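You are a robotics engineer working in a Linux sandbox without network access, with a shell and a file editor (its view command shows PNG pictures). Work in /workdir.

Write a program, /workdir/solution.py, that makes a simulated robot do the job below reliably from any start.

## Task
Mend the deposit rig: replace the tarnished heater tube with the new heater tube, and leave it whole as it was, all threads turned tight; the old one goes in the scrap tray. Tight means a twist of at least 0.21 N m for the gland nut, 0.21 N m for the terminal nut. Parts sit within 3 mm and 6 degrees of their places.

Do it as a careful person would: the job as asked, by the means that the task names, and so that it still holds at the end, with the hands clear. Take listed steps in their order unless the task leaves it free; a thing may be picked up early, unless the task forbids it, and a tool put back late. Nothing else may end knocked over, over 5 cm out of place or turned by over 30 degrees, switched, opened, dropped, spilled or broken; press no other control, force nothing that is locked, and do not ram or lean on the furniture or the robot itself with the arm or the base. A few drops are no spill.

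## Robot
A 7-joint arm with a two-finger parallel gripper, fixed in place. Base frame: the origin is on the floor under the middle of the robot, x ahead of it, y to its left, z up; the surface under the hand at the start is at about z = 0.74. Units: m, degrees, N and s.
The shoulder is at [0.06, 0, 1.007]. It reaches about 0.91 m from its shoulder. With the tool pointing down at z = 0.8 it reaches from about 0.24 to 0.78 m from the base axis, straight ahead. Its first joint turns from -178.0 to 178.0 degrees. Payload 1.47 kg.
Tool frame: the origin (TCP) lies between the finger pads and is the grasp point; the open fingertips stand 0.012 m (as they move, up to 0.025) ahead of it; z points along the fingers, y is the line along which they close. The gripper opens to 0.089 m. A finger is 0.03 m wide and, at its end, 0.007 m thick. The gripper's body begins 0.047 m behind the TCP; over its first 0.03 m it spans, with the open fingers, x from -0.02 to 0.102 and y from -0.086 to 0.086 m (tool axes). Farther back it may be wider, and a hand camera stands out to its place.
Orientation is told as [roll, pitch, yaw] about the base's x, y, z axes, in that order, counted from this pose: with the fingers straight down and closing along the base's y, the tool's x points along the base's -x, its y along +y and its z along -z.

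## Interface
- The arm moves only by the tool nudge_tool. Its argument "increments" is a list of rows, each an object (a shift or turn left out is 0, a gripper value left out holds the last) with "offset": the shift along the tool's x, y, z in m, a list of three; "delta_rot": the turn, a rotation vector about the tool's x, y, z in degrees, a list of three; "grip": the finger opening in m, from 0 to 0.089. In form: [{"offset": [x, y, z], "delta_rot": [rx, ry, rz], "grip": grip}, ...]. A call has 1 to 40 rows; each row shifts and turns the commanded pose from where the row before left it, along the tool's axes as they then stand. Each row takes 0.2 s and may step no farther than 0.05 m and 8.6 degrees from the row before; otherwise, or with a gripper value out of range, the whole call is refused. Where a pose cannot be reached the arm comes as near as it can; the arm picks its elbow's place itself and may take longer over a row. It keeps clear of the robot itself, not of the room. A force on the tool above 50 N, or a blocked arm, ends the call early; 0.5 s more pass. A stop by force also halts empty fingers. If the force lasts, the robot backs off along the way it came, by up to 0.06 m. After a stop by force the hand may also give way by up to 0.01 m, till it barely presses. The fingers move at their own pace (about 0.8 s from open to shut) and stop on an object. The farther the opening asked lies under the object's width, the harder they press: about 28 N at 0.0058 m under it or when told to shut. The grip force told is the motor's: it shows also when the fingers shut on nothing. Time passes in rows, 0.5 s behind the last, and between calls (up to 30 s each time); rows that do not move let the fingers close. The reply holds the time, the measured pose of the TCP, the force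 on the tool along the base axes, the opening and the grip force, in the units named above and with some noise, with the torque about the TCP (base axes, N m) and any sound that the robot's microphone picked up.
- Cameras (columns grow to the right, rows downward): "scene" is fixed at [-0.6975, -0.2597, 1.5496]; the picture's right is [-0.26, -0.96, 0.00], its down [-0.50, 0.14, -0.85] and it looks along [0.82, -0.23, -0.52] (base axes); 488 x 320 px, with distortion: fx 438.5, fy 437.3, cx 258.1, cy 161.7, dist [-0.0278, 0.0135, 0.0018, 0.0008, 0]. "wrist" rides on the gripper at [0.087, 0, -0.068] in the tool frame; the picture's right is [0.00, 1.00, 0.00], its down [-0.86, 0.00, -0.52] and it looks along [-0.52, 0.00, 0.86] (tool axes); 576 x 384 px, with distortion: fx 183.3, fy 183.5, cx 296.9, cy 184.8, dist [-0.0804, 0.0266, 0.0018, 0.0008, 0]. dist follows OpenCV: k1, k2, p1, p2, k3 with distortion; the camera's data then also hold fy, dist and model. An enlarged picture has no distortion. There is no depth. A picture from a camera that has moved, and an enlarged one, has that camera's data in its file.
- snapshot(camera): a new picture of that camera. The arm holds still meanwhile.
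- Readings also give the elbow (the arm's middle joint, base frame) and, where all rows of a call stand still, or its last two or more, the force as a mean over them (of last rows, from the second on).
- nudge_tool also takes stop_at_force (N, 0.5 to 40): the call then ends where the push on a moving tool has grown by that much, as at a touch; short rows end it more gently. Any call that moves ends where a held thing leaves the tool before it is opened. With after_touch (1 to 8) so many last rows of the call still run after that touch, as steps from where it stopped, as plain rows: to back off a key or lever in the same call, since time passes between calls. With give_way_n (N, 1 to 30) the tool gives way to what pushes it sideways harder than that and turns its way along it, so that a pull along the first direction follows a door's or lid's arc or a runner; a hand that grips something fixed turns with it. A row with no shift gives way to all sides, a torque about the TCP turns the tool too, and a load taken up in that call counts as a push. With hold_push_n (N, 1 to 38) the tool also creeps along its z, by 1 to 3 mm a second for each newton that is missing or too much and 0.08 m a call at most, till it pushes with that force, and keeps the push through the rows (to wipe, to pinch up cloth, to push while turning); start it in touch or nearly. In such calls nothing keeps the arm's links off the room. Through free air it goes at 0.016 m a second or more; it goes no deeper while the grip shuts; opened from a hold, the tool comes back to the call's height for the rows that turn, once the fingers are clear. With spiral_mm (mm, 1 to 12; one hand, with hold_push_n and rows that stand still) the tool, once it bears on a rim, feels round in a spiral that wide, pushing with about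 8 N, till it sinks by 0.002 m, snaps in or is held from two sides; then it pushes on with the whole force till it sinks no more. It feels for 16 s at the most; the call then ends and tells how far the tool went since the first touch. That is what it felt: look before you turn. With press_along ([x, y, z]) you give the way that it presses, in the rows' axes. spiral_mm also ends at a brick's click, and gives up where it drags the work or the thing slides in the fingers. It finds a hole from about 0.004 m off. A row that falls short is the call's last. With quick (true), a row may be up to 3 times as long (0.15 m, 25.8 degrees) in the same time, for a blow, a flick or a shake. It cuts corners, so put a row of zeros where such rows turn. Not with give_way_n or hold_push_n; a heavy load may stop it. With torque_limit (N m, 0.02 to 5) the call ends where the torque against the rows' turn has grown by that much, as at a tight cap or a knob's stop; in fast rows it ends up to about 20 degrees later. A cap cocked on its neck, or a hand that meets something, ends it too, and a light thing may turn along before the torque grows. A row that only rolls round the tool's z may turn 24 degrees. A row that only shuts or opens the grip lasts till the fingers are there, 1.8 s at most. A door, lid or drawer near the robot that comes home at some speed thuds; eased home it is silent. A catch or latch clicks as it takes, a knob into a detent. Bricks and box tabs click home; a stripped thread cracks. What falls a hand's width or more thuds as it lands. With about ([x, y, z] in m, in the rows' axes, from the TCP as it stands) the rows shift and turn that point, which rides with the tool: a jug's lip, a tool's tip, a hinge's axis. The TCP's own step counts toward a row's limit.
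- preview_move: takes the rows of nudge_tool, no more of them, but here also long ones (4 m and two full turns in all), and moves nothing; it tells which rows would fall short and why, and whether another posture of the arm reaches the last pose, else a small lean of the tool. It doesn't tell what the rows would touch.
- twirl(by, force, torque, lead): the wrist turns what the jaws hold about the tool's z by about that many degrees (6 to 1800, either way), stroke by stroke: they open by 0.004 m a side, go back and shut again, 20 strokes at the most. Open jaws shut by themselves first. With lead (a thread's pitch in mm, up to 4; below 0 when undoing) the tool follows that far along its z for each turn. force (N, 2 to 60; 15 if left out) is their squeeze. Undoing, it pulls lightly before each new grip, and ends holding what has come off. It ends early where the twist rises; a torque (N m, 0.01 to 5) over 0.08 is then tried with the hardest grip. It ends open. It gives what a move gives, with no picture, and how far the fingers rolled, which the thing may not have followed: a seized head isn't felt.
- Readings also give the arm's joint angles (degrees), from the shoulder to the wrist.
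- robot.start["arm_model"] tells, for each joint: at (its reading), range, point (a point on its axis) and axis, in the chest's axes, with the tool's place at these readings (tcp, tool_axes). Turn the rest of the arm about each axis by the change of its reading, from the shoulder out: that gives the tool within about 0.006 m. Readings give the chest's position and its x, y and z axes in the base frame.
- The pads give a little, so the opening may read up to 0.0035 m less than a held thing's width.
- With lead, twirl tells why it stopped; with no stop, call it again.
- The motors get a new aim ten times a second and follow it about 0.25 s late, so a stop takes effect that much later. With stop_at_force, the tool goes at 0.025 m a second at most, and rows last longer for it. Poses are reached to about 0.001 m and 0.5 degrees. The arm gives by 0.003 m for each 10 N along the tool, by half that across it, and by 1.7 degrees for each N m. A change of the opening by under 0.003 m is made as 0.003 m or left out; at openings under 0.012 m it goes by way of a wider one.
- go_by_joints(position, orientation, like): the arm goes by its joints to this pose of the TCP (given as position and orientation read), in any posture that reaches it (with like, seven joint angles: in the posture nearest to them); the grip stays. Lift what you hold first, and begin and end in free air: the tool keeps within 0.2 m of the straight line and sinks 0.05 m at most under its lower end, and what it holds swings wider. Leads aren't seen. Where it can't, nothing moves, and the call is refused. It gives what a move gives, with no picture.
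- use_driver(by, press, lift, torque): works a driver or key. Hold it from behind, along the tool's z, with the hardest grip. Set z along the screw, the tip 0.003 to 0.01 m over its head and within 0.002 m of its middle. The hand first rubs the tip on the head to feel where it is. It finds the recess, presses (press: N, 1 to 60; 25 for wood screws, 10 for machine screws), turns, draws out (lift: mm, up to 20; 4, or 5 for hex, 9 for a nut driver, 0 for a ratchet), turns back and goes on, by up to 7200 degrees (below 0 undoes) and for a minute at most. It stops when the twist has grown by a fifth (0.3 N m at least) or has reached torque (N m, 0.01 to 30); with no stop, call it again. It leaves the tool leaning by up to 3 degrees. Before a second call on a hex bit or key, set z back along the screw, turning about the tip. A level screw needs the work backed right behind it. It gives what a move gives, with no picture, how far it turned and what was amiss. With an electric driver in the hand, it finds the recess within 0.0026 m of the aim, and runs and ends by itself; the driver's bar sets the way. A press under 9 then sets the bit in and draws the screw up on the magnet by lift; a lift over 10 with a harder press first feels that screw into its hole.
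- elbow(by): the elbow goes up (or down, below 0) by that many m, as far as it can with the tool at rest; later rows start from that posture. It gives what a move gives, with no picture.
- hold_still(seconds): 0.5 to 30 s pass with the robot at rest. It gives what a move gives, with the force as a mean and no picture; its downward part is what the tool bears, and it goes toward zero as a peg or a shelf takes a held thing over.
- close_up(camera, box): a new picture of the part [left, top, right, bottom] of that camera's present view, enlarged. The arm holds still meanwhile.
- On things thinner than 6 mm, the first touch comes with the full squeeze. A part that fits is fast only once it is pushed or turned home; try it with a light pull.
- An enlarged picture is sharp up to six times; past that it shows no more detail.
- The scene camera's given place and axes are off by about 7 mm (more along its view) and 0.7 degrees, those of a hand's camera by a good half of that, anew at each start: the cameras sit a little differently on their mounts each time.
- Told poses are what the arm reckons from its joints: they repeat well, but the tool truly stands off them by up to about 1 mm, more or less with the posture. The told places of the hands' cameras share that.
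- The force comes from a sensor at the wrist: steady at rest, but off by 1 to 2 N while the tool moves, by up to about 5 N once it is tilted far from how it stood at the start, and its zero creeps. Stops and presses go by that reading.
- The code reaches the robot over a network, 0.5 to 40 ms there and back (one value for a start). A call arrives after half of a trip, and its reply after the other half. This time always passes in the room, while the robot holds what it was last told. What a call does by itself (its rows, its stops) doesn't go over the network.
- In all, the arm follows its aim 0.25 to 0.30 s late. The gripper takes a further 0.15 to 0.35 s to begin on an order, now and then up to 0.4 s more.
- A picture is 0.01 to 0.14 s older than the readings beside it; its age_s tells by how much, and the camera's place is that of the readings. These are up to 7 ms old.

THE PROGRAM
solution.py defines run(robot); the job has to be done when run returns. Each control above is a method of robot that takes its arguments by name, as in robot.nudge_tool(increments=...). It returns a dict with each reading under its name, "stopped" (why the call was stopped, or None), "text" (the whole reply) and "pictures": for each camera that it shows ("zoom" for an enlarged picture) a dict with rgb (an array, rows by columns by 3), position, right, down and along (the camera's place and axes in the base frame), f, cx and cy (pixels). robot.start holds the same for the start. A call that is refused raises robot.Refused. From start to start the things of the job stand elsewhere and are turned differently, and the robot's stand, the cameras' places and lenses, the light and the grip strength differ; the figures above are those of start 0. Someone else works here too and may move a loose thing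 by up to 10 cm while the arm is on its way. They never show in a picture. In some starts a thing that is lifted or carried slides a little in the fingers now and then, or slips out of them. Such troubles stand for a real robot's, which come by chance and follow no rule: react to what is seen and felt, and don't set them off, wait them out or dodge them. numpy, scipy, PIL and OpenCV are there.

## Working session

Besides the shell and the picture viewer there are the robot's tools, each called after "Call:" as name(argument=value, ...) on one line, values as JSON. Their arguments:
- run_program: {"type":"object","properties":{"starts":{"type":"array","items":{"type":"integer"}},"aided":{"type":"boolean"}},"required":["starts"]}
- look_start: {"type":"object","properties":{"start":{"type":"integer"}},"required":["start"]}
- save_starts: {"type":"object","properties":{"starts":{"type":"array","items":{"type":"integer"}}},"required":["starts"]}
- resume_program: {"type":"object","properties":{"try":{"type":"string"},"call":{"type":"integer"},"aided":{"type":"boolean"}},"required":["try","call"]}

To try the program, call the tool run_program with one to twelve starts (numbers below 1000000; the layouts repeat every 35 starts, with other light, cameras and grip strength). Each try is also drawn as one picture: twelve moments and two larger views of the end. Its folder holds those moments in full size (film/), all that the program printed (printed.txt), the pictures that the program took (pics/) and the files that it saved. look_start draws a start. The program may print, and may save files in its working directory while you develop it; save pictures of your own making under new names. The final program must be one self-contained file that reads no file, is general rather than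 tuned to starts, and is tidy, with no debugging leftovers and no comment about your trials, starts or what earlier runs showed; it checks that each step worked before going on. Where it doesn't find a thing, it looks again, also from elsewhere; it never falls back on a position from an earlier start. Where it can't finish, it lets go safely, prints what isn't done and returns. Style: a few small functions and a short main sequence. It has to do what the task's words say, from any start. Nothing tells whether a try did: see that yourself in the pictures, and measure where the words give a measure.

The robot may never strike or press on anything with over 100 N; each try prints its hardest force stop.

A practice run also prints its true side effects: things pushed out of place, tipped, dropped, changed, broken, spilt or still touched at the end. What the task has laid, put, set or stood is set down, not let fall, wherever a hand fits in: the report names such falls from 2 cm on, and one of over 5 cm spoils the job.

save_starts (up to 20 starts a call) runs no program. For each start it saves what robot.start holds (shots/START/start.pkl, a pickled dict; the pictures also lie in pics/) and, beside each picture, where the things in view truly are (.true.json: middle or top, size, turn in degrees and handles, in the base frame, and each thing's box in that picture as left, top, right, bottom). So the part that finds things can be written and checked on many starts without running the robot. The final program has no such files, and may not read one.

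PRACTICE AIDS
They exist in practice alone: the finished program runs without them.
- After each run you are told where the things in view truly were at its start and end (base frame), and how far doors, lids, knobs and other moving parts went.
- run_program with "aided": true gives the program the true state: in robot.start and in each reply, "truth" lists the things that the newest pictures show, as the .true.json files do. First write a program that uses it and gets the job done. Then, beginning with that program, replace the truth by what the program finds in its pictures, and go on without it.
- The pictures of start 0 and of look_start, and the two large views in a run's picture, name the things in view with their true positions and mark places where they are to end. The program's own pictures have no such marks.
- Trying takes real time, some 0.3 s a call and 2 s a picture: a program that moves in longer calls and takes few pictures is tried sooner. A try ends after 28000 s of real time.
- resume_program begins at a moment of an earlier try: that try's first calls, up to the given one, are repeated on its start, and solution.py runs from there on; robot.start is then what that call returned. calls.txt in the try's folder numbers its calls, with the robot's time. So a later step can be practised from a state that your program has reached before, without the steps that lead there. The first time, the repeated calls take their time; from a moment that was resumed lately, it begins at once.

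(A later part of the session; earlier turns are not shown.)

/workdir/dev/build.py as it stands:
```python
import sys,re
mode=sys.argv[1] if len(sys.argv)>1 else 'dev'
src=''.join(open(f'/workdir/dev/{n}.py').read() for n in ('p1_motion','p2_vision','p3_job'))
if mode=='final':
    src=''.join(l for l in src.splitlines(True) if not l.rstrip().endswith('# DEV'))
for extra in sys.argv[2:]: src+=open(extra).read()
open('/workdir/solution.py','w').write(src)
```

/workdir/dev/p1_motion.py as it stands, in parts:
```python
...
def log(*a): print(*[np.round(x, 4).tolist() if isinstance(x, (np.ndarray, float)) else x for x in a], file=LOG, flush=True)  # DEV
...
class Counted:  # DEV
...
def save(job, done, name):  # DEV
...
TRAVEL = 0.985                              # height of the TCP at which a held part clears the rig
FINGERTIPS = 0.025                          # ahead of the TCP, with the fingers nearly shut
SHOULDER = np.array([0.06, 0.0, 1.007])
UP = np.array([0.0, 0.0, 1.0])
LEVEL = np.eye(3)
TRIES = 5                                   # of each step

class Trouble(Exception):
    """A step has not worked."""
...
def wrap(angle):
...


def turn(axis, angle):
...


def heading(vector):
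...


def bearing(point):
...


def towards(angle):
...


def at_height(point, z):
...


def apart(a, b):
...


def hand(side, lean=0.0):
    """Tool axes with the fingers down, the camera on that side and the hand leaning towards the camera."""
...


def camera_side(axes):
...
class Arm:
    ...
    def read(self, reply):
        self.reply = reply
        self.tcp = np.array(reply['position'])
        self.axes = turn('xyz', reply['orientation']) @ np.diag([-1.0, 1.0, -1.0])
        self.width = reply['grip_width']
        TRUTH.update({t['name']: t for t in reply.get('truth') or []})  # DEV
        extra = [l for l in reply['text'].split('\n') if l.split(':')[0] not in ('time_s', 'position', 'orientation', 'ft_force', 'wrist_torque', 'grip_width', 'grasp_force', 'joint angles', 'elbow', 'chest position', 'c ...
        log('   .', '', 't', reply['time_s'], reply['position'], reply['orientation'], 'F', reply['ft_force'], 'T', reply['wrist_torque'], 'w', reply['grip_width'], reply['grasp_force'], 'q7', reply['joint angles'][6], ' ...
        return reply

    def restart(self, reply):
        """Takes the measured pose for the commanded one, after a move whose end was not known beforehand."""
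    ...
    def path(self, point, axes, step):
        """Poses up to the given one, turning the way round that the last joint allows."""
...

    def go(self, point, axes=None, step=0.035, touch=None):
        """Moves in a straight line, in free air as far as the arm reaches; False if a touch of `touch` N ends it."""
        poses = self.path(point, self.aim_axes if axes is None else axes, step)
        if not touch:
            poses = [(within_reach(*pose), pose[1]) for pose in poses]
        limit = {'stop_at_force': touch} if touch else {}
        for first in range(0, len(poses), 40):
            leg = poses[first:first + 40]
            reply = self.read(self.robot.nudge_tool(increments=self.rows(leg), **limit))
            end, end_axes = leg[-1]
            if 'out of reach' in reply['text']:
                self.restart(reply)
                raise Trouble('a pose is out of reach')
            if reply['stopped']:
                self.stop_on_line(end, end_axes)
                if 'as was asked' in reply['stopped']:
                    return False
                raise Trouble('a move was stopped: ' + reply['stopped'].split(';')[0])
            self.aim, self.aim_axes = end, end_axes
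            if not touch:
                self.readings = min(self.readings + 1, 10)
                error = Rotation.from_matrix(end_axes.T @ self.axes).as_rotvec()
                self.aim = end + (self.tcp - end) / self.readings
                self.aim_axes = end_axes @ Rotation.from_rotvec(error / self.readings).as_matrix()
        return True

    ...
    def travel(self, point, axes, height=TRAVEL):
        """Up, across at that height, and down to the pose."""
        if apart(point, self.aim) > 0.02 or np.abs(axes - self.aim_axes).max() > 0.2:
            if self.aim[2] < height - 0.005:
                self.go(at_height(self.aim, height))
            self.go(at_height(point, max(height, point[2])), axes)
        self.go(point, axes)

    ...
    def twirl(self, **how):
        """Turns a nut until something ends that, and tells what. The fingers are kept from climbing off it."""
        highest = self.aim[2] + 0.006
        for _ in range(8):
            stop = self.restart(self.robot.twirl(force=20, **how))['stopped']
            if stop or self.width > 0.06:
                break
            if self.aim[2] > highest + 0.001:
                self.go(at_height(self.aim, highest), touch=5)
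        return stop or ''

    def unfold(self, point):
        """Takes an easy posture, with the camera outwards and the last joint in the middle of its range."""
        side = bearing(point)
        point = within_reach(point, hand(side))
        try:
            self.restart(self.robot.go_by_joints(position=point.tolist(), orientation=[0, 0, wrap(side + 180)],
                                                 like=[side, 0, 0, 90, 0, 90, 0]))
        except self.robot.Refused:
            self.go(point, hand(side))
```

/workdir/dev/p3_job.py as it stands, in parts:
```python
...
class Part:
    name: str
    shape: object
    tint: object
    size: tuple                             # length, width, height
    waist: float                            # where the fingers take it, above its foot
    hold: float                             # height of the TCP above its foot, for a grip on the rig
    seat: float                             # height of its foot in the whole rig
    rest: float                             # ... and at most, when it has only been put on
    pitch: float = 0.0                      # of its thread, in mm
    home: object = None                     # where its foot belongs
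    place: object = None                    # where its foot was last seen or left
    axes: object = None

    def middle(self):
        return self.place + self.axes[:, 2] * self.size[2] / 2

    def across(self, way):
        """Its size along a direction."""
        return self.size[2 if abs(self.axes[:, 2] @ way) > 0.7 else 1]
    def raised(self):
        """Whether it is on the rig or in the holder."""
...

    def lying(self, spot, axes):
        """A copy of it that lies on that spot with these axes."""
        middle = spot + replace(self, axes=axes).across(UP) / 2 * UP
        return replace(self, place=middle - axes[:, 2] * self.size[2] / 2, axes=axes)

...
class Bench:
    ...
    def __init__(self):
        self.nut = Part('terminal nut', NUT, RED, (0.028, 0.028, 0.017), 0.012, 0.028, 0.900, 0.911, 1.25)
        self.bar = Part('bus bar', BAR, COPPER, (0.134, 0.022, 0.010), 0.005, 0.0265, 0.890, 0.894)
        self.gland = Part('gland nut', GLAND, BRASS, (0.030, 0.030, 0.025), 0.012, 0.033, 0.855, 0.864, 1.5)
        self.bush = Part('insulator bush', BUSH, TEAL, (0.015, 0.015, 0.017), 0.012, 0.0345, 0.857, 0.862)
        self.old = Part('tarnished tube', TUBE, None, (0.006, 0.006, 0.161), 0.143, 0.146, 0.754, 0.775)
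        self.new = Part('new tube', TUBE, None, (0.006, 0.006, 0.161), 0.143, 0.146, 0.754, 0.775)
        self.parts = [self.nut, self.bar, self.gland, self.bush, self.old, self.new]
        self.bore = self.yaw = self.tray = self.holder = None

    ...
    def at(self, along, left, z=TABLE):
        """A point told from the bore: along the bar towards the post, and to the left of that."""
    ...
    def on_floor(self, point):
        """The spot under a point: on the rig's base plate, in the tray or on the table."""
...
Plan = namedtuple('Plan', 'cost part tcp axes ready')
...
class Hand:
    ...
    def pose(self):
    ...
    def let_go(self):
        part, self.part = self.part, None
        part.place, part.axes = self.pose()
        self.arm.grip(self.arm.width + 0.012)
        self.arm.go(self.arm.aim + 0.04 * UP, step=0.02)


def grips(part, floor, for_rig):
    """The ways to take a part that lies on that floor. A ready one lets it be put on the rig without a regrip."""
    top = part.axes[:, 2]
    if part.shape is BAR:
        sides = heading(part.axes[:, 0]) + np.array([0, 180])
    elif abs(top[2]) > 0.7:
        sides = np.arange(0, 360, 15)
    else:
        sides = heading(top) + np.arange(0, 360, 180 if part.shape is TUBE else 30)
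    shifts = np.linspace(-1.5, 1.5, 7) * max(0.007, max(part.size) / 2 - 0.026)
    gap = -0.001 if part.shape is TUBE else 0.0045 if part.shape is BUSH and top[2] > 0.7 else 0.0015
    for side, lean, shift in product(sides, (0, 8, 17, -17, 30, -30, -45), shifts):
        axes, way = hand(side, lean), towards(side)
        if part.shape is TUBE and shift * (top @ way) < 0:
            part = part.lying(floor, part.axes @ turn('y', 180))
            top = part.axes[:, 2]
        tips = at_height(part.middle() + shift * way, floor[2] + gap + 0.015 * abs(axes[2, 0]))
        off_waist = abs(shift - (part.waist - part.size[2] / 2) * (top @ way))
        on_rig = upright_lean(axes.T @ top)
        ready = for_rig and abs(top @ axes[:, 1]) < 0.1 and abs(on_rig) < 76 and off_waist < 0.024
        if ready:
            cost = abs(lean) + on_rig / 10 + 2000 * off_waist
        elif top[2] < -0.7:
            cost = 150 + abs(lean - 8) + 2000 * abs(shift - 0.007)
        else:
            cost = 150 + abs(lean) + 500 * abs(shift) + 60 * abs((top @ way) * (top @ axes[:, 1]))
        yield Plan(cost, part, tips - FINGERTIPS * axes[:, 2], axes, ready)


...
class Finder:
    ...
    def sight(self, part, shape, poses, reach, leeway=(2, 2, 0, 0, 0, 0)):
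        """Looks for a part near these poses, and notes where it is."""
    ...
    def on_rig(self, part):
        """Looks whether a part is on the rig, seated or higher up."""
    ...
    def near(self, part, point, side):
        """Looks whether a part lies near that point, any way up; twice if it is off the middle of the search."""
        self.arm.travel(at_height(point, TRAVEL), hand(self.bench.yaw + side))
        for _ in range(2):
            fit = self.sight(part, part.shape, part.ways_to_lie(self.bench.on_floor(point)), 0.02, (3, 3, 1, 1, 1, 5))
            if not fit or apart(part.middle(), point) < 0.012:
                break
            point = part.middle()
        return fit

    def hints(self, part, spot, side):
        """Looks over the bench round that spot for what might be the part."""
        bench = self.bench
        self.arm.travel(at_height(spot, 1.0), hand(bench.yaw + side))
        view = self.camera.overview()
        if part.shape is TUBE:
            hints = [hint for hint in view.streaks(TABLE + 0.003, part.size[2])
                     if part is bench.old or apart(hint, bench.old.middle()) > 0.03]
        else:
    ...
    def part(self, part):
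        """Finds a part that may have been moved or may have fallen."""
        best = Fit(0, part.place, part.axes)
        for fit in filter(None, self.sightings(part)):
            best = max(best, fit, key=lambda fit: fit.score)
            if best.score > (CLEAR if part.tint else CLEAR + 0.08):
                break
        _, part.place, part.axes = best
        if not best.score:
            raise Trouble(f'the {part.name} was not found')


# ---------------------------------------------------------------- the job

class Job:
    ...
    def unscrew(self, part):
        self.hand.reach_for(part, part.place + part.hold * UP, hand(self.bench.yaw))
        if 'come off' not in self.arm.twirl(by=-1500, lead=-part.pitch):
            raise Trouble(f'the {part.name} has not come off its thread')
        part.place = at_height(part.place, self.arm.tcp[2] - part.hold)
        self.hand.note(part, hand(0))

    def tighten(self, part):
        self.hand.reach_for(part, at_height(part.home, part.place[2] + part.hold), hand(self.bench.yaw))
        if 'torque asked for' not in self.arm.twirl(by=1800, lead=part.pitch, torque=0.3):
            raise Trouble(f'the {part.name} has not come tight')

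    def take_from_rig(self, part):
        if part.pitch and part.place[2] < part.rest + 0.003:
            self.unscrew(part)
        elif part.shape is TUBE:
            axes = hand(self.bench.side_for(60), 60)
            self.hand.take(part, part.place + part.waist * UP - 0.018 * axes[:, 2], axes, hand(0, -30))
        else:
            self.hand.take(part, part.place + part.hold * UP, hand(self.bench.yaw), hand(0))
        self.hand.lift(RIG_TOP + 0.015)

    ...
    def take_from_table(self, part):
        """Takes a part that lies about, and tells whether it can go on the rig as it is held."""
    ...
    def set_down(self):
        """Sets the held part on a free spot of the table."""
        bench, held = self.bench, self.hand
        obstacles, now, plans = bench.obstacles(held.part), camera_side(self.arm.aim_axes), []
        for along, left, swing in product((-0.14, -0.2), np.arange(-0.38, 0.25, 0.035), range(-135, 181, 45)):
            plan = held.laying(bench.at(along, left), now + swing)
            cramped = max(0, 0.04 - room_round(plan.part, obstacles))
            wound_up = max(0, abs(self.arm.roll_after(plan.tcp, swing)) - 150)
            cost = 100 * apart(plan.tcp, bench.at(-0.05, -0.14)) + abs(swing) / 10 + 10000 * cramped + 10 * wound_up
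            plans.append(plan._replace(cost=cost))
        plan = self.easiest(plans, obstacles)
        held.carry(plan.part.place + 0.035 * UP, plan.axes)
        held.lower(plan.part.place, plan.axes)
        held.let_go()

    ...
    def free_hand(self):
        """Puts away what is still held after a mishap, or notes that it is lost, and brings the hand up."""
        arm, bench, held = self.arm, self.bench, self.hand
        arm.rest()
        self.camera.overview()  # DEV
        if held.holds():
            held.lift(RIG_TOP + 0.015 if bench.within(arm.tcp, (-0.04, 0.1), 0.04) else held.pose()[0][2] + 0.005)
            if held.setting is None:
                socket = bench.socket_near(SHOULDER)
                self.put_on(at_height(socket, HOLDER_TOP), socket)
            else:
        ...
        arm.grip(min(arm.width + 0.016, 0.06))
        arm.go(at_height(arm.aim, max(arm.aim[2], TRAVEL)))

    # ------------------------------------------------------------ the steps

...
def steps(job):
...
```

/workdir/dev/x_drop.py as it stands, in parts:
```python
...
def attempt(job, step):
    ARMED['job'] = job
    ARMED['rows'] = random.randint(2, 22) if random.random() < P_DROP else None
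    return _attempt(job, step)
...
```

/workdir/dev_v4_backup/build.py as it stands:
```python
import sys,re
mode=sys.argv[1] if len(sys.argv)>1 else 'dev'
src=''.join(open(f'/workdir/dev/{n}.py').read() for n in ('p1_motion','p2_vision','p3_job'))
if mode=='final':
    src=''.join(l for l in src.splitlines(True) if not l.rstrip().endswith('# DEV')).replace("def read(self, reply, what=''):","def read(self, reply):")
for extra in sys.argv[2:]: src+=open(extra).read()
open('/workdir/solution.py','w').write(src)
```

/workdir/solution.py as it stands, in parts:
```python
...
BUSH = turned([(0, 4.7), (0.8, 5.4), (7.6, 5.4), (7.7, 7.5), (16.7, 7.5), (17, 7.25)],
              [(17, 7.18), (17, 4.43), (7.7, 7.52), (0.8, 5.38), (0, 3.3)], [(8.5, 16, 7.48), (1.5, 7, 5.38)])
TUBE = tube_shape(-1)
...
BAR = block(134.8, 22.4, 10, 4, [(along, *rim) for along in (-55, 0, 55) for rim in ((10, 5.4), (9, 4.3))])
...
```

```bash
cd /workdir/dev; cat > ed.py <<'E'
def edit(name,pairs):
    s=open(name).read()
    for a,b in pairs:
        assert s.count(a)==1,(name,s.count(a),a)
        s=s.replace(a,b)
    open(name,'w').write(s)
E
python - <<'E'
from ed import edit
edit('p1_motion.py',[
("TRIES = 5 ","TRIES = 7 "),
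("'q7', reply['joint angles'][6],","'q', [round(q) for q in reply['joint angles']],"),
('''    def go(self, point, axes=None, step=0.035, touch=None):
        """Moves in a straight line, in free air as far as the arm reaches; False if a touch of `touch` N ends it."""
''','''    def go(self, point, axes=None, step=None, touch=None):
        """Moves in a straight line, in free air as far as the arm reaches; False if a touch of `touch` N ends it."""
        step = step or (CARRYING_STEP if self.reply['grasp_force'] > 10 else EMPTY_STEP)
'''),
('''SHOULDER = np''','''EMPTY_STEP, CARRYING_STEP = 0.035, 0.014    # the way that the hand goes in one row
SHOULDER = np'''),
('''        """Up, across at that height, and down to the pose."""
        if apart(point, self.aim) > 0.02 or np.abs(axes - self.aim_axes).max() > 0.2:
            if self.aim[2] < height - 0.005:
                self.go(at_height(self.aim, height))
            self.go(at_height(point, max(height, point[2])), axes)
''','''        """Up, across at that height, and down to the pose."""
        if apart(point, self.aim) > 0.02 or np.abs(axes - self.aim_axes).max() > 0.2:
            if self.aim[2] < height - 0.005:
                self.go(at_height(self.aim, height))
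            self.go(at_height(point, max(height, point[2])), axes)
'''),
('''        """Turns a nut until something ends that, and tells what. The fingers are kept from climbing off it."""
        highest = self.aim[2] + 0.006
        for _ in range(8):
            stop = self.restart(self.robot.twirl(force=20, **how))['stopped']
            if stop or self.width > 0.06:
                break
            if self.aim[2] > highest + 0.001:
                self.go(at_height(self.aim, highest), touch=5)
        return stop or ''
''','''        """Turns a nut until something ends that, and tells what; now and then the hand is set back on its axis."""
        start = self.aim
        for _ in range(7):
            stop = self.restart(self.robot.twirl(force=20, **how))['stopped']
            if stop or self.width > 0.06:
                break
            self.go(at_height(start, min(self.aim[2], start[2] + 0.006)), hand(camera_side(self.aim_axes)), touch=5)
        return stop or ''
'''),
('''        except self.robot.Refused:
            self.go(point, hand(side))
''','''        except self.robot.Refused:
            self.go(point, hand(side))

    def untwist(self):
        """Gets out of a posture with the wrist turned over, in which the hand can hardly lean."""
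        if abs(self.reply['joint angles'][4]) > 120:
            clear = at_height(SHOULDER + 0.42 * towards(bearing(self.aim)), 1.15)
            log('UNTWIST', self.reply['joint angles'])  # DEV
            self.travel(clear, self.aim_axes, clear[2])
            self.unfold(clear)
'''),
])
edit('p3_job.py',[
('''    pitch: float = 0.0                      # of its thread, in mm
''','''    pitch: float = 0.0                      # of its thread, in mm
    park: float = -0.1                      # how far to the left of the rig it is best laid aside
'''),
("0.012, 0.028, 0.900, 0.911, 1.25)","0.012, 0.028, 0.900, 0.911, 1.25, 0.0)"),
("0.005, 0.0265, 0.890, 0.894)","0.005, 0.0265, 0.890, 0.894, 0, -0.25)"),
("100 * apart(plan.tcp, bench.at(-0.05, -0.14)) + abs(swing) / 10 + 10000 * cramped + 10 * wound_up\n            plans.append(plan._replace(cost=cost))",
 "100 * apart(plan.tcp, bench.at(-0.1, held.part.park))\n            plans.append(plan._replace(cost=far + abs(swing) / 10 + 10000 * cramped + 10 * wound_up))"),
("            cost = 100 * apart(plan.tcp, bench.at(-0.1,","            far = 100 * apart(plan.tcp, bench.at(-0.1,"),
('''def grips(part, floor, for_rig):
    """The ways to take a part that lies on that floor. A ready one lets it be put on the rig without a regrip."""
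    top = part.axes[:, 2]
    if part.shape is BAR:
        sides = heading(part.axes[:, 0]) + np.array([0, 180])
    elif abs(top[2]) > 0.7:
        sides = np.arange(0, 360, 15)
    else:
        sides = heading(top) + np.arange(0, 360, 180 if part.shape is TUBE else 30)
    shifts = np.linspace(-1.5, 1.5, 7) * max(0.007, max(part.size) / 2 - 0.026)
    gap = -0.001 if part.shape is TUBE else 0.0045 if part.shape is BUSH and top[2] > 0.7 else 0.0015
    for side, lean, shift in product(sides, (0, 8, 17, -17, 30, -30, -45), shifts):
''','''def bite(lean, height):
    """How far towards the camera from the middle of its tip a leaning finger meets something of that height."""
    slope, tip = np.tan(np.radians(abs(lean))) + 1e-6, 0.03 * np.cos(np.radians(lean))
    return np.sign(lean) * max(0, tip + height * slope - height / slope) / 2


def grip_sides(part):
    """The camera's sides at which the fingers can close on a part that lies about."""
    if part.shape is BAR:
        return heading(part.axes[:, 0]) + np.array([0, 180])
    if abs(part.axes[2, 2]) > 0.7:
        return np.arange(0, 360, 15)
    return heading(part.axes[:, 2]) + np.arange(0, 360, 180 if part.shape is TUBE else 30)


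def grips(part, floor, for_rig):
    """The ways to take a part that lies on that floor. A ready one lets it be put on the rig without a regrip."""
    top = part.axes[:, 2]
    shifts = np.linspace(-1, 1, 7) * max(0.0105, max(part.size) / 2 - 0.012)
    gap = -0.001 if part.shape is TUBE else 0.0045 if part.shape is BUSH and top[2] > 0.7 else 0.0015
    for side, lean, shift in product(grip_sides(part), (0, 8, 17, -17, 30, -30, -45), shifts):
'''),
('''        tips = at_height(part.middle() + shift * way, floor[2] + gap + 0.015 * abs(axes[2, 0]))
        off_waist''','''        off_waist'''),
('''        yield Plan(cost, part, tips - FINGERTIPS * axes[:, 2], axes, ready)
''','''        back = bite(lean, part.across(UP) / 2 - gap) if not ready or abs(lean) > 20 else 0
        tips = at_height(part.middle() + (shift - back) * way, floor[2] + gap + 0.015 * abs(axes[2, 0]))
        yield Plan(cost, part, tips - FINGERTIPS * axes[:, 2], axes, ready)
'''),
('''            point = part.middle()
        return fit
''','''            point = part.middle()
        return fit

    def which_end(self, part):
        """Looks into an end of a nut that lies on its side, to tell its top from its foot."""
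        outwards = np.sign(part.axes[:, 2] @ towards(bearing(part.place))) or 1
        side, spot = heading(outwards * part.axes[:, 2]), self.bench.on_floor(part.middle())
        self.arm.travel(at_height(spot + 0.08 * towards(side), TRAVEL), hand(side))
        poses = [(part.lying(spot, axes).place, axes) for axes in (part.axes, part.axes @ turn('y', 180))]
        self.sight(part, part.shape, poses, 0.004, (3, 3, 1, 1, 1, 5))
'''),
('''            raise Trouble(f'the {part.name} was not found')

''','''            raise Trouble(f'the {part.name} was not found')
        if part.pitch and abs(part.axes[2, 2]) < 0.7:
            self.which_end(part)

'''),
("twirl(by=-1500, lead=-part.pitch)","twirl(by=-600, lead=-part.pitch)"),
('''    def tighten(self, part):
''','''    def tighten(self, part):
        if not (self.find.on_rig(part) and part.on_thread()):
            raise Trouble(f'the {part.name} is not on its thread')
'''),
("twirl(by=1800, lead=part.pitch, torque=0.3)","twirl(by=600, lead=part.pitch, torque=0.3)"),
("        if part.pitch and part.place[2] < part.rest + 0.003:\n","        if part.on_thread():\n"),
('''    def lying(self, spot, axes):
''','''    def on_thread(self):
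        return self.pitch and self.raised() and self.place[2] < self.rest + 0.003

    def lying(self, spot, axes):
'''),
('''        self.arm.go(self.arm.aim + 0.04 * UP, step=0.02)
''','''        self.arm.go(self.arm.aim + 0.04 * UP, step=0.02)
        self.arm.untwist()
'''),
('''            if held.setting is None:
''','''            arm.untwist()
            if held.setting is None:
'''),
('''        arm.go(at_height(arm.aim, max(arm.aim[2], TRAVEL)))
''','''        arm.go(at_height(arm.aim, max(arm.aim[2], TRAVEL)))
        arm.untwist()
'''),
])
E
sed -i 's/random.randint(2, 22)/random.randint(2, 45)/' x_drop.py
cat > x_tip.py <<'E'


# ---- tip-over / which-end test (dev harness)
import random
def run(robot):
    robot = Counted(robot); job = Job(robot); b = job.bench
    for done, (name, step) in enumerate(steps(job)[:4]):
        save(job, done, name); attempt(job, step)
    def once(part):
        job.find.part(part)
        job.take_from_table(part)
        if abs(part.axes[2, 2]) > 0.7: job.hand.setting = hand(0, -62)
        job.arm.go(at_height(job.arm.aim, 0.99))
        job.arm.go(job.arm.aim, turn('z', wrap(b.yaw + random.uniform(-120, 120) - camera_side(job.arm.aim_axes))) @ job.arm.aim_axes)
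        part.park = random.uniform(-0.3, 0.1)
        job.set_down()
        known = part.axes[:, 2].copy(); 
        job.find.near(part, part.middle(), 0); first = part.axes[:, 2].copy()
        if abs(first[2]) < .7: job.find.which_end(part)
        log('END', part.name, 'first', known @ first, 'second', known @ part.axes[:, 2], 'side', round(wrap(heading(known) - b.yaw)))
    for k in range(8):
        save(job, 20 + k, 'tip'); attempt(job, partial(once, b.nut if k % 4 == 3 else b.gland))
E
python build.py dev x_tip.py; python t10.py 2>&1 | cut -c1-110 | head -70; python - <<'E'
import sys; sys.path.insert(0,'/workdir'); import os; os.chdir('/tmp')
import solution as S
for h in (.004,.006,.0135): print(h,[round(S.bite(l,h)*1000,1) for l in (0,8,17,-17,30,-45)])
E
```

```text
insulator bush       plan 250 163 uv [-0.008  0.159] side -151 lean 8 top 0 
     on rig -172 [ 0.14 -1.    0.99] 0.2
gland nut       plan 0 0 uv [-0.14 -0.15] side 0 lean 0 top 1 ready
     on rig 0 [ 0. -0. -0.] 0.3
bus bar       plan 57 0 uv [ 0.049 -0.132] side -21 lean 0 top 1 ready
     on rig 0 [ 0.  0. -0.] 0.0
terminal nut       plan 0 0 uv [-0.089 -0.201] side 0 lean 0 top 1 ready
     on rig 0 [ 0. -0. -0.] 0.4
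insulator bush       plan 2 0 uv [-0.15  0.05] side 45 lean 0 top 1 ready
     on rig 0 [0. 0. 0.] 0.4
insulator bush       plan 152 150 uv [-0.143  0.057] side 45 lean 8 top -1 
     on rig -172 [-0. -0.  0.] 0.4
insulator bush       plan 26 24 uv [-0.147  0.052] side 40 lean 17 top 0 ready
     on rig -73 [-0. -0.  0.] 0.2
insulator bush       plan 18 10 uv [-0.16   0.046] side -160 lean 17 top 0 ready
     on rig -73 [0. 0. 0.] 0.2
insulator bush       plan 423 211 uv [ 0.025 -0.043] side -110 lean 30 top 0 
     on rig 120 [-0.12  0.5   0.07] 0.2
insulator bush       plan 12 10 uv [-0.192  0.307] side 40 lean 17 top 0 ready
     on rig -73 [-0. -0.  0.] 0.2
gland nut       plan 3 0 uv [-0.15  0.05] side -60 lean 0 top 1 ready
     on rig 0 [0. 0. 0.] 0.4
gland nut       plan 153 150 uv [-0.145  0.041] side -60 lean 8 top -1 
     on rig -172 [-0.  0.  0.] 0.4
gland nut       plan 27 25 uv [-0.144  0.055] side 40 lean 30 top 0 ready
     on rig -60 [ 0. -0.  0.] 0.2
gland nut       plan 24 16 uv [-0.154  0.049] side -160 lean 17 top 0 ready
     on rig -73 [0. 0. 0.] 0.2
gland nut       plan 310 198 uv [ 0.033 -0.048] side -80 lean 17 top 0 
     on rig 107 [-0.48  0.87  0.15] 0.2
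gland nut       plan 781 46 uv [-0.186  0.311] side 40 lean 30 top 0 ready
     on rig -60 [ 0. -0.  0.] 0.2
terminal nut       plan 3 0 uv [-0.15  0.05] side 60 lean 0 top 1 ready
     on rig 0 [0. 0. 0.] 0.4
terminal nut       plan 153 150 uv [-0.145  0.059] side 60 lean 8 top -1 
     on rig -172 [-0. -0.  0.] 0.4
terminal nut       plan 26 24 uv [-0.136  0.061] side 40 lean 17 top 0 ready
     on rig -73 [-0. -0.  0.] 0.2
terminal nut       plan 25 24 uv [-0.16   0.046] side 20 lean -17 top 0 ready
     on rig 73 [ 0. -0. -0.] 0.3
terminal nut       plan 407 198 uv [ 0.033 -0.048] side -80 lean 17 top 0 
     on rig 107 [-0.48  0.87  0.15] 0.2
terminal nut       plan 2769 50 uv [-0.187  0.311] side -140 lean -30 top 0 ready
     on rig 60 [ 0.  0. -0.] 0.2
bus bar       plan 152 150 uv [-0.15 -0.3 ] side 30 lean 0 top 0 
     on rig 4 [-0.06 -1.   -1.  ] 0.0
new tube       plan 36 36 uv [-0.276  0.1  ] side 0 lean -17 top 0 ready
     on rig 73 [ 0. -0. -0.] 0.0
new tube       plan 150 150 uv [-0.2  0.1] side 0 lean 0 top 0 
     on rig 90 [ 0. -0. -0.] 0.0
new tube       plan 25 22 uv [-0.162  0.166] side 60 lean 17 top 0 ready
     on rig -73 [ 0. -0.  0.] 0.0
new tube       plan 153 150 uv [-0.2  0.1] side 60 lean 0 top 0 
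     on rig 90 [-0.  0. -0.] 0.0
new tube       plan 25 22 uv [-0.162  0.034] side -60 lean 17 top 0 ready
     on rig -73 [-0. -0.  0.] 0.0
new tube       plan 153 150 uv [-0.2  0.1] side -60 lean 0 top 0 
     on rig 90 [ 0.  0. -0.] 0.0
0.004 [np.float64(0.0), np.float64(0.9), np.float64(8.4), np.float64(-8.4), np.float64(10.7), np.float64(-10.6)]
0.006 [np.float64(0.0), np.float64(0.0), np.float64(5.4), np.float64(-5.4), np.float64(9.5), np.float64(-10.6)]
0.0135 [np.float64(0.0), np.float64(0.0), np.float64(0.0), np.float64(0.0), np.float64(5.2), np.float64(-10.6)]
```

```bash
cd /workdir; wc -l dev/p*.py dev/x_*.py solution.py
```

```text
   236 dev/p1_motion.py
   336 dev/p2_vision.py
   711 dev/p3_job.py
    14 dev/pick.py
    25 dev/x_carry.py
    34 dev/x_drop.py
    22 dev/x_tip.py
  1305 solution.py
  2683 total
```

```bash
cd /workdir; cat dev/p1_motion.py
```

```text
"""Replaces the tarnished heater tube of the deposit rig.

The rig is taken apart (terminal nut, bus bar, gland nut, insulator bush, tube) and put together again in the order
of its leaflet. Parts are measured by fitting their outlines to enlarged pictures of the hand camera.
"""
from collections import namedtuple
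from dataclasses import dataclass, replace
from functools import partial
from itertools import product

import cv2
import numpy as np
from scipy.optimize import least_squares
from scipy.spatial.transform import Rotation
import pickle, time  # DEV
LOG = open('log.txt', 'w')  # DEV
TRUTH, SHOTS = {}, []  # DEV
def log(*a): print(*[np.round(x, 4).tolist() if isinstance(x, (np.ndarray, float)) else x for x in a], file=LOG, flush=True)  # DEV
def keep(view): view.n = len(SHOTS); SHOTS.append(dict(n=view.n, truth=dict(TRUTH), fits=[], **{k: getattr(view, k) for k in ('eye', 'axes', 'focus', 'centre', 'dist', 'tcp', 'tool', 'rgb')}))  # DEV
def note(view, shape, p0, a0, p, a): hasattr(view, 'n') and SHOTS[view.n]['fits'].append(dict(shape=[k for k, v in globals().items() if v is shape], p0=p0, a0=a0, p=p, a=a, score=view.score(shape, p, a), pixels=view.outline(shape, p, a)[1]))  # DEV
def dump(): pickle.dump([dict(s, rgb=cv2.imencode('.jpg', s['rgb'], [1, 97, cv2.IMWRITE_JPEG_SAMPLING_FACTOR, cv2.IMWRITE_JPEG_SAMPLING_FACTOR_444])[1]) for s in SHOTS], open('shots.pkl', 'wb'))  # DEV
class Counted:  # DEV
    def __init__(s, robot): s.r, s.calls, s.start, s.Refused = robot, 0, robot.start, robot.Refused  # DEV
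    def __getattr__(s, k):  # DEV
        def call(**kw): s.calls += 1; return getattr(s.r, k)(**kw)  # DEV
        return call  # DEV
def save(job, done, name):  # DEV
    job.arm.rest(); log('=====', done, name, 'call', job.arm.robot.calls, 't', job.arm.reply['time_s']); b = job.bench  # DEV
    pickle.dump(dict(calls=job.arm.robot.calls, error=job.camera.error, whole=job.camera.whole.__dict__, bench=(b.bore, b.yaw, b.tray and tuple(b.tray), b.holder and tuple(b.holder)), parts=[(p.home, p.place, p.axes) for p in b.parts]), open(f'state{done}.pkl', 'wb'))  # DEV
def restore(job, path):  # DEV
    s = pickle.load(open(path, 'rb')); b = job.bench; job.arm.robot.calls = s['calls']; job.camera.error = s['error']; job.camera.whole.__dict__ = s['whole']  # DEV
    b.bore, b.yaw, b.tray, b.holder = *s['bench'][:2], *[f and Fit(*f) for f in s['bench'][2:]]  # DEV
    for p, v in zip(b.parts, s['parts']): p.home, p.place, p.axes = v  # DEV
def resume(job): return 0  # DEV
def true(name): t = TRUTH.get(name.replace(' tube', ' heater tube') if name.endswith(' tube') else name); return t and [t.get(k) for k in ('centre', 'foot_top_z', 'yaw', 'tilt')]  # DEV

TABLE = 0.74
TRAVEL = 0.985                              # height of the TCP at which a held part clears the rig
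FINGERTIPS = 0.025                          # ahead of the TCP, with the fingers nearly shut
EMPTY_STEP, CARRYING_STEP = 0.035, 0.014    # the way that the hand goes in one row
SHOULDER = np.array([0.06, 0.0, 1.007])
UP = np.array([0.0, 0.0, 1.0])
LEVEL = np.eye(3)
TRIES = 7                                   # of each step


class Trouble(Exception):
    """A step has not worked."""


# ---------------------------------------------------------------- geometry

def wrap(angle):
    return (angle + 180) % 360 - 180


def turn(axis, angle):
    return Rotation.from_euler(axis, angle, degrees=True).as_matrix()


def heading(vector):
    return np.degrees(np.arctan2(vector[1], vector[0]))


def bearing(point):
    return heading(point - SHOULDER)


def towards(angle):
    return turn('z', angle)[:, 0]


def at_height(point, z):
    return np.array([point[0], point[1], z])


def apart(a, b):
    return np.hypot(a[0] - b[0], a[1] - b[1])


def hand(side, lean=0.0):
    """Tool axes with the fingers down, the camera on that side and the hand leaning towards the camera."""
    return turn('z', side) @ np.diag([1.0, -1.0, -1.0]) @ turn('y', -lean)


def camera_side(axes):
    return heading(axes[:, 1]) + 90


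def overreach(point, axes):
    """How far a pose lies beyond the stretched arm, whose wrist is 0.247 behind the TCP and 0.076 off its axis."""
    x, y, z = axes.T @ (SHOULDER - point) + [0, 0, 0.247]
    return np.hypot(np.hypot(x, y) - 0.076, z) - 0.641


def within_reach(point, axes):
    """The point, drawn towards the robot as far as need be."""
    for _ in range(4):
        point = point - towards(bearing(point)) * max(0.0, overreach(point, axes))
    return point


# ---------------------------------------------------------------- the arm

class Arm:
    """Moves the tool to poses of the base frame.

    `tcp` and `axes` are the measured pose. Rows count from the commanded pose, about which the measured one
    scatters, so that is kept as a running mean in `aim` and `aim_axes`.
    """

    def __init__(self, robot):
        self.robot = robot
        self.restart(robot.start)

    def read(self, reply):
        self.reply = reply
        self.tcp = np.array(reply['position'])
        self.axes = turn('xyz', reply['orientation']) @ np.diag([-1.0, 1.0, -1.0])
        self.width = reply['grip_width']
        TRUTH.update({t['name']: t for t in reply.get('truth') or []})  # DEV
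        extra = [l for l in reply['text'].split('\n') if l.split(':')[0] not in ('time_s', 'position', 'orientation', 'ft_force', 'wrist_torque', 'grip_width', 'grasp_force', 'joint angles', 'elbow', 'chest position', 'chest axes', 'stopped', 'mean force', "joints allow a turn about the tool's z of") and not l.startswith('stopped in row')]  # DEV
        log('   .', '', 't', reply['time_s'], reply['position'], reply['orientation'], 'F', reply['ft_force'], 'T', reply['wrist_torque'], 'w', reply['grip_width'], reply['grasp_force'], 'q', [round(q) for q in reply['joint angles']], 'STOP ' + reply['stopped'].split(';')[0] if reply['stopped'] else '', ' | '.join(extra))  # DEV
        return reply

    def restart(self, reply):
        """Takes the measured pose for the commanded one, after a move whose end was not known beforehand."""
        self.read(reply)
        self.aim, self.aim_axes, self.readings = self.tcp, self.axes, 0
        return reply

    def roll_after(self, point, swing):
        """About where the last joint stands after a move to that point with the hand swung round that far."""
        return self.reply['joint angles'][6] + wrap(bearing(point) - bearing(self.aim)) - swing

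    def path(self, point, axes, step):
        """Poses up to the given one, turning the way round that the last joint allows."""
        swing = wrap(camera_side(axes) - camera_side(self.aim_axes))
        roll = self.roll_after(point, swing)
        if abs(swing) > 20 and abs(roll) > 180:
            swing += 360 * np.sign(roll)
        tilt = Rotation.from_matrix(self.aim_axes.T @ turn('z', -swing) @ axes).as_rotvec()
        angle = abs(swing) + np.degrees(np.linalg.norm(tilt))
        count = int(np.ceil(max(1, np.linalg.norm(point - self.aim) / step, angle / 8)))
        return [(self.aim + (point - self.aim) * k,
                 turn('z', swing * k) @ self.aim_axes @ Rotation.from_rotvec(tilt * k).as_matrix())
                for k in np.arange(1, count + 1) / count]

    def rows(self, poses):
        starts = [(self.aim, self.aim_axes)] + poses
        return [{'offset': (a.T @ (q - p)).tolist(),
                 'delta_rot': Rotation.from_matrix(a.T @ b).as_rotvec(degrees=True).tolist()}
                for (p, a), (q, b) in zip(starts, poses)]

    def go(self, point, axes=None, step=None, touch=None):
        """Moves in a straight line, in free air as far as the arm reaches; False if a touch of `touch` N ends it."""
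        step = step or (CARRYING_STEP if self.reply['grasp_force'] > 10 else EMPTY_STEP)
        poses = self.path(point, self.aim_axes if axes is None else axes, step)
        if not touch:
            poses = [(within_reach(*pose), pose[1]) for pose in poses]
        limit = {'stop_at_force': touch} if touch else {}
        for first in range(0, len(poses), 40):
            leg = poses[first:first + 40]
            reply = self.read(self.robot.nudge_tool(increments=self.rows(leg), **limit))
            end, end_axes = leg[-1]
            if 'out of reach' in reply['text']:
                self.restart(reply)
                raise Trouble('a pose is out of reach')
            if reply['stopped']:
                self.stop_on_line(end, end_axes)
                if 'as was asked' in reply['stopped']:
                    return False
                raise Trouble('a move was stopped: ' + reply['stopped'].split(';')[0])
            self.aim, self.aim_axes = end, end_axes
            if not touch:
                self.readings = min(self.readings + 1, 10)
                error = Rotation.from_matrix(end_axes.T @ self.axes).as_rotvec()
                self.aim = end + (self.tcp - end) / self.readings
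                self.aim_axes = end_axes @ Rotation.from_rotvec(error / self.readings).as_matrix()
        return True

    def stop_on_line(self, end, end_axes):
        """Notes where a move to that pose has been stopped."""
        way = end - self.aim
        if np.linalg.norm(way) < 1e-4 or np.abs(end_axes - self.aim_axes).max() > 0.02:
            self.restart(self.reply)
        else:
            self.aim = self.aim + way * ((self.tcp - self.aim) @ way) / (way @ way)

    def travel(self, point, axes, height=TRAVEL):
        """Up, across at that height, and down to the pose."""
        if apart(point, self.aim) > 0.02 or np.abs(axes - self.aim_axes).max() > 0.2:
            if self.aim[2] < height - 0.005:
                self.go(at_height(self.aim, height))
            self.go(at_height(point, max(height, point[2])), axes)
        self.go(point, axes)

    def grip(self, width):
        self.read(self.robot.nudge_tool(increments=[{'grip': width}]))

    def rest(self):
        return self.read(self.robot.hold_still(seconds=0.5))

    def feel(self):
        """Presses down and feels round for the hole that a held part has just missed."""
        self.restart(self.robot.nudge_tool(increments=[{}] * 3, hold_push_n=10, spiral_mm=4,
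                                           press_along=(self.aim_axes.T @ -UP).tolist()))

    def twirl(self, **how):
        """Turns a nut until something ends that, and tells what; now and then the hand is set back on its axis."""
        start = self.aim
        for _ in range(7):
            stop = self.restart(self.robot.twirl(force=20, **how))['stopped']
            if stop or self.width > 0.06:
                break
            self.go(at_height(start, min(self.aim[2], start[2] + 0.006)), hand(camera_side(self.aim_axes)), touch=5)
        return stop or ''

    def unfold(self, point):
        """Takes an easy posture, with the camera outwards and the last joint in the middle of its range."""
        side = bearing(point)
        point = within_reach(point, hand(side))
        try:
            self.restart(self.robot.go_by_joints(position=point.tolist(), orientation=[0, 0, wrap(side + 180)],
                                                 like=[side, 0, 0, 90, 0, 90, 0]))
        except self.robot.Refused:
            self.go(point, hand(side))

    def untwist(self):
        """Gets out of a posture with the wrist turned over, in which the hand can hardly lean."""
        if abs(self.reply['joint angles'][4]) > 120:
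            clear = at_height(SHOULDER + 0.42 * towards(bearing(self.aim)), 1.15)
            log('UNTWIST', self.reply['joint angles'])  # DEV
            self.travel(clear, self.aim_axes, clear[2])
            self.unfold(clear)
```

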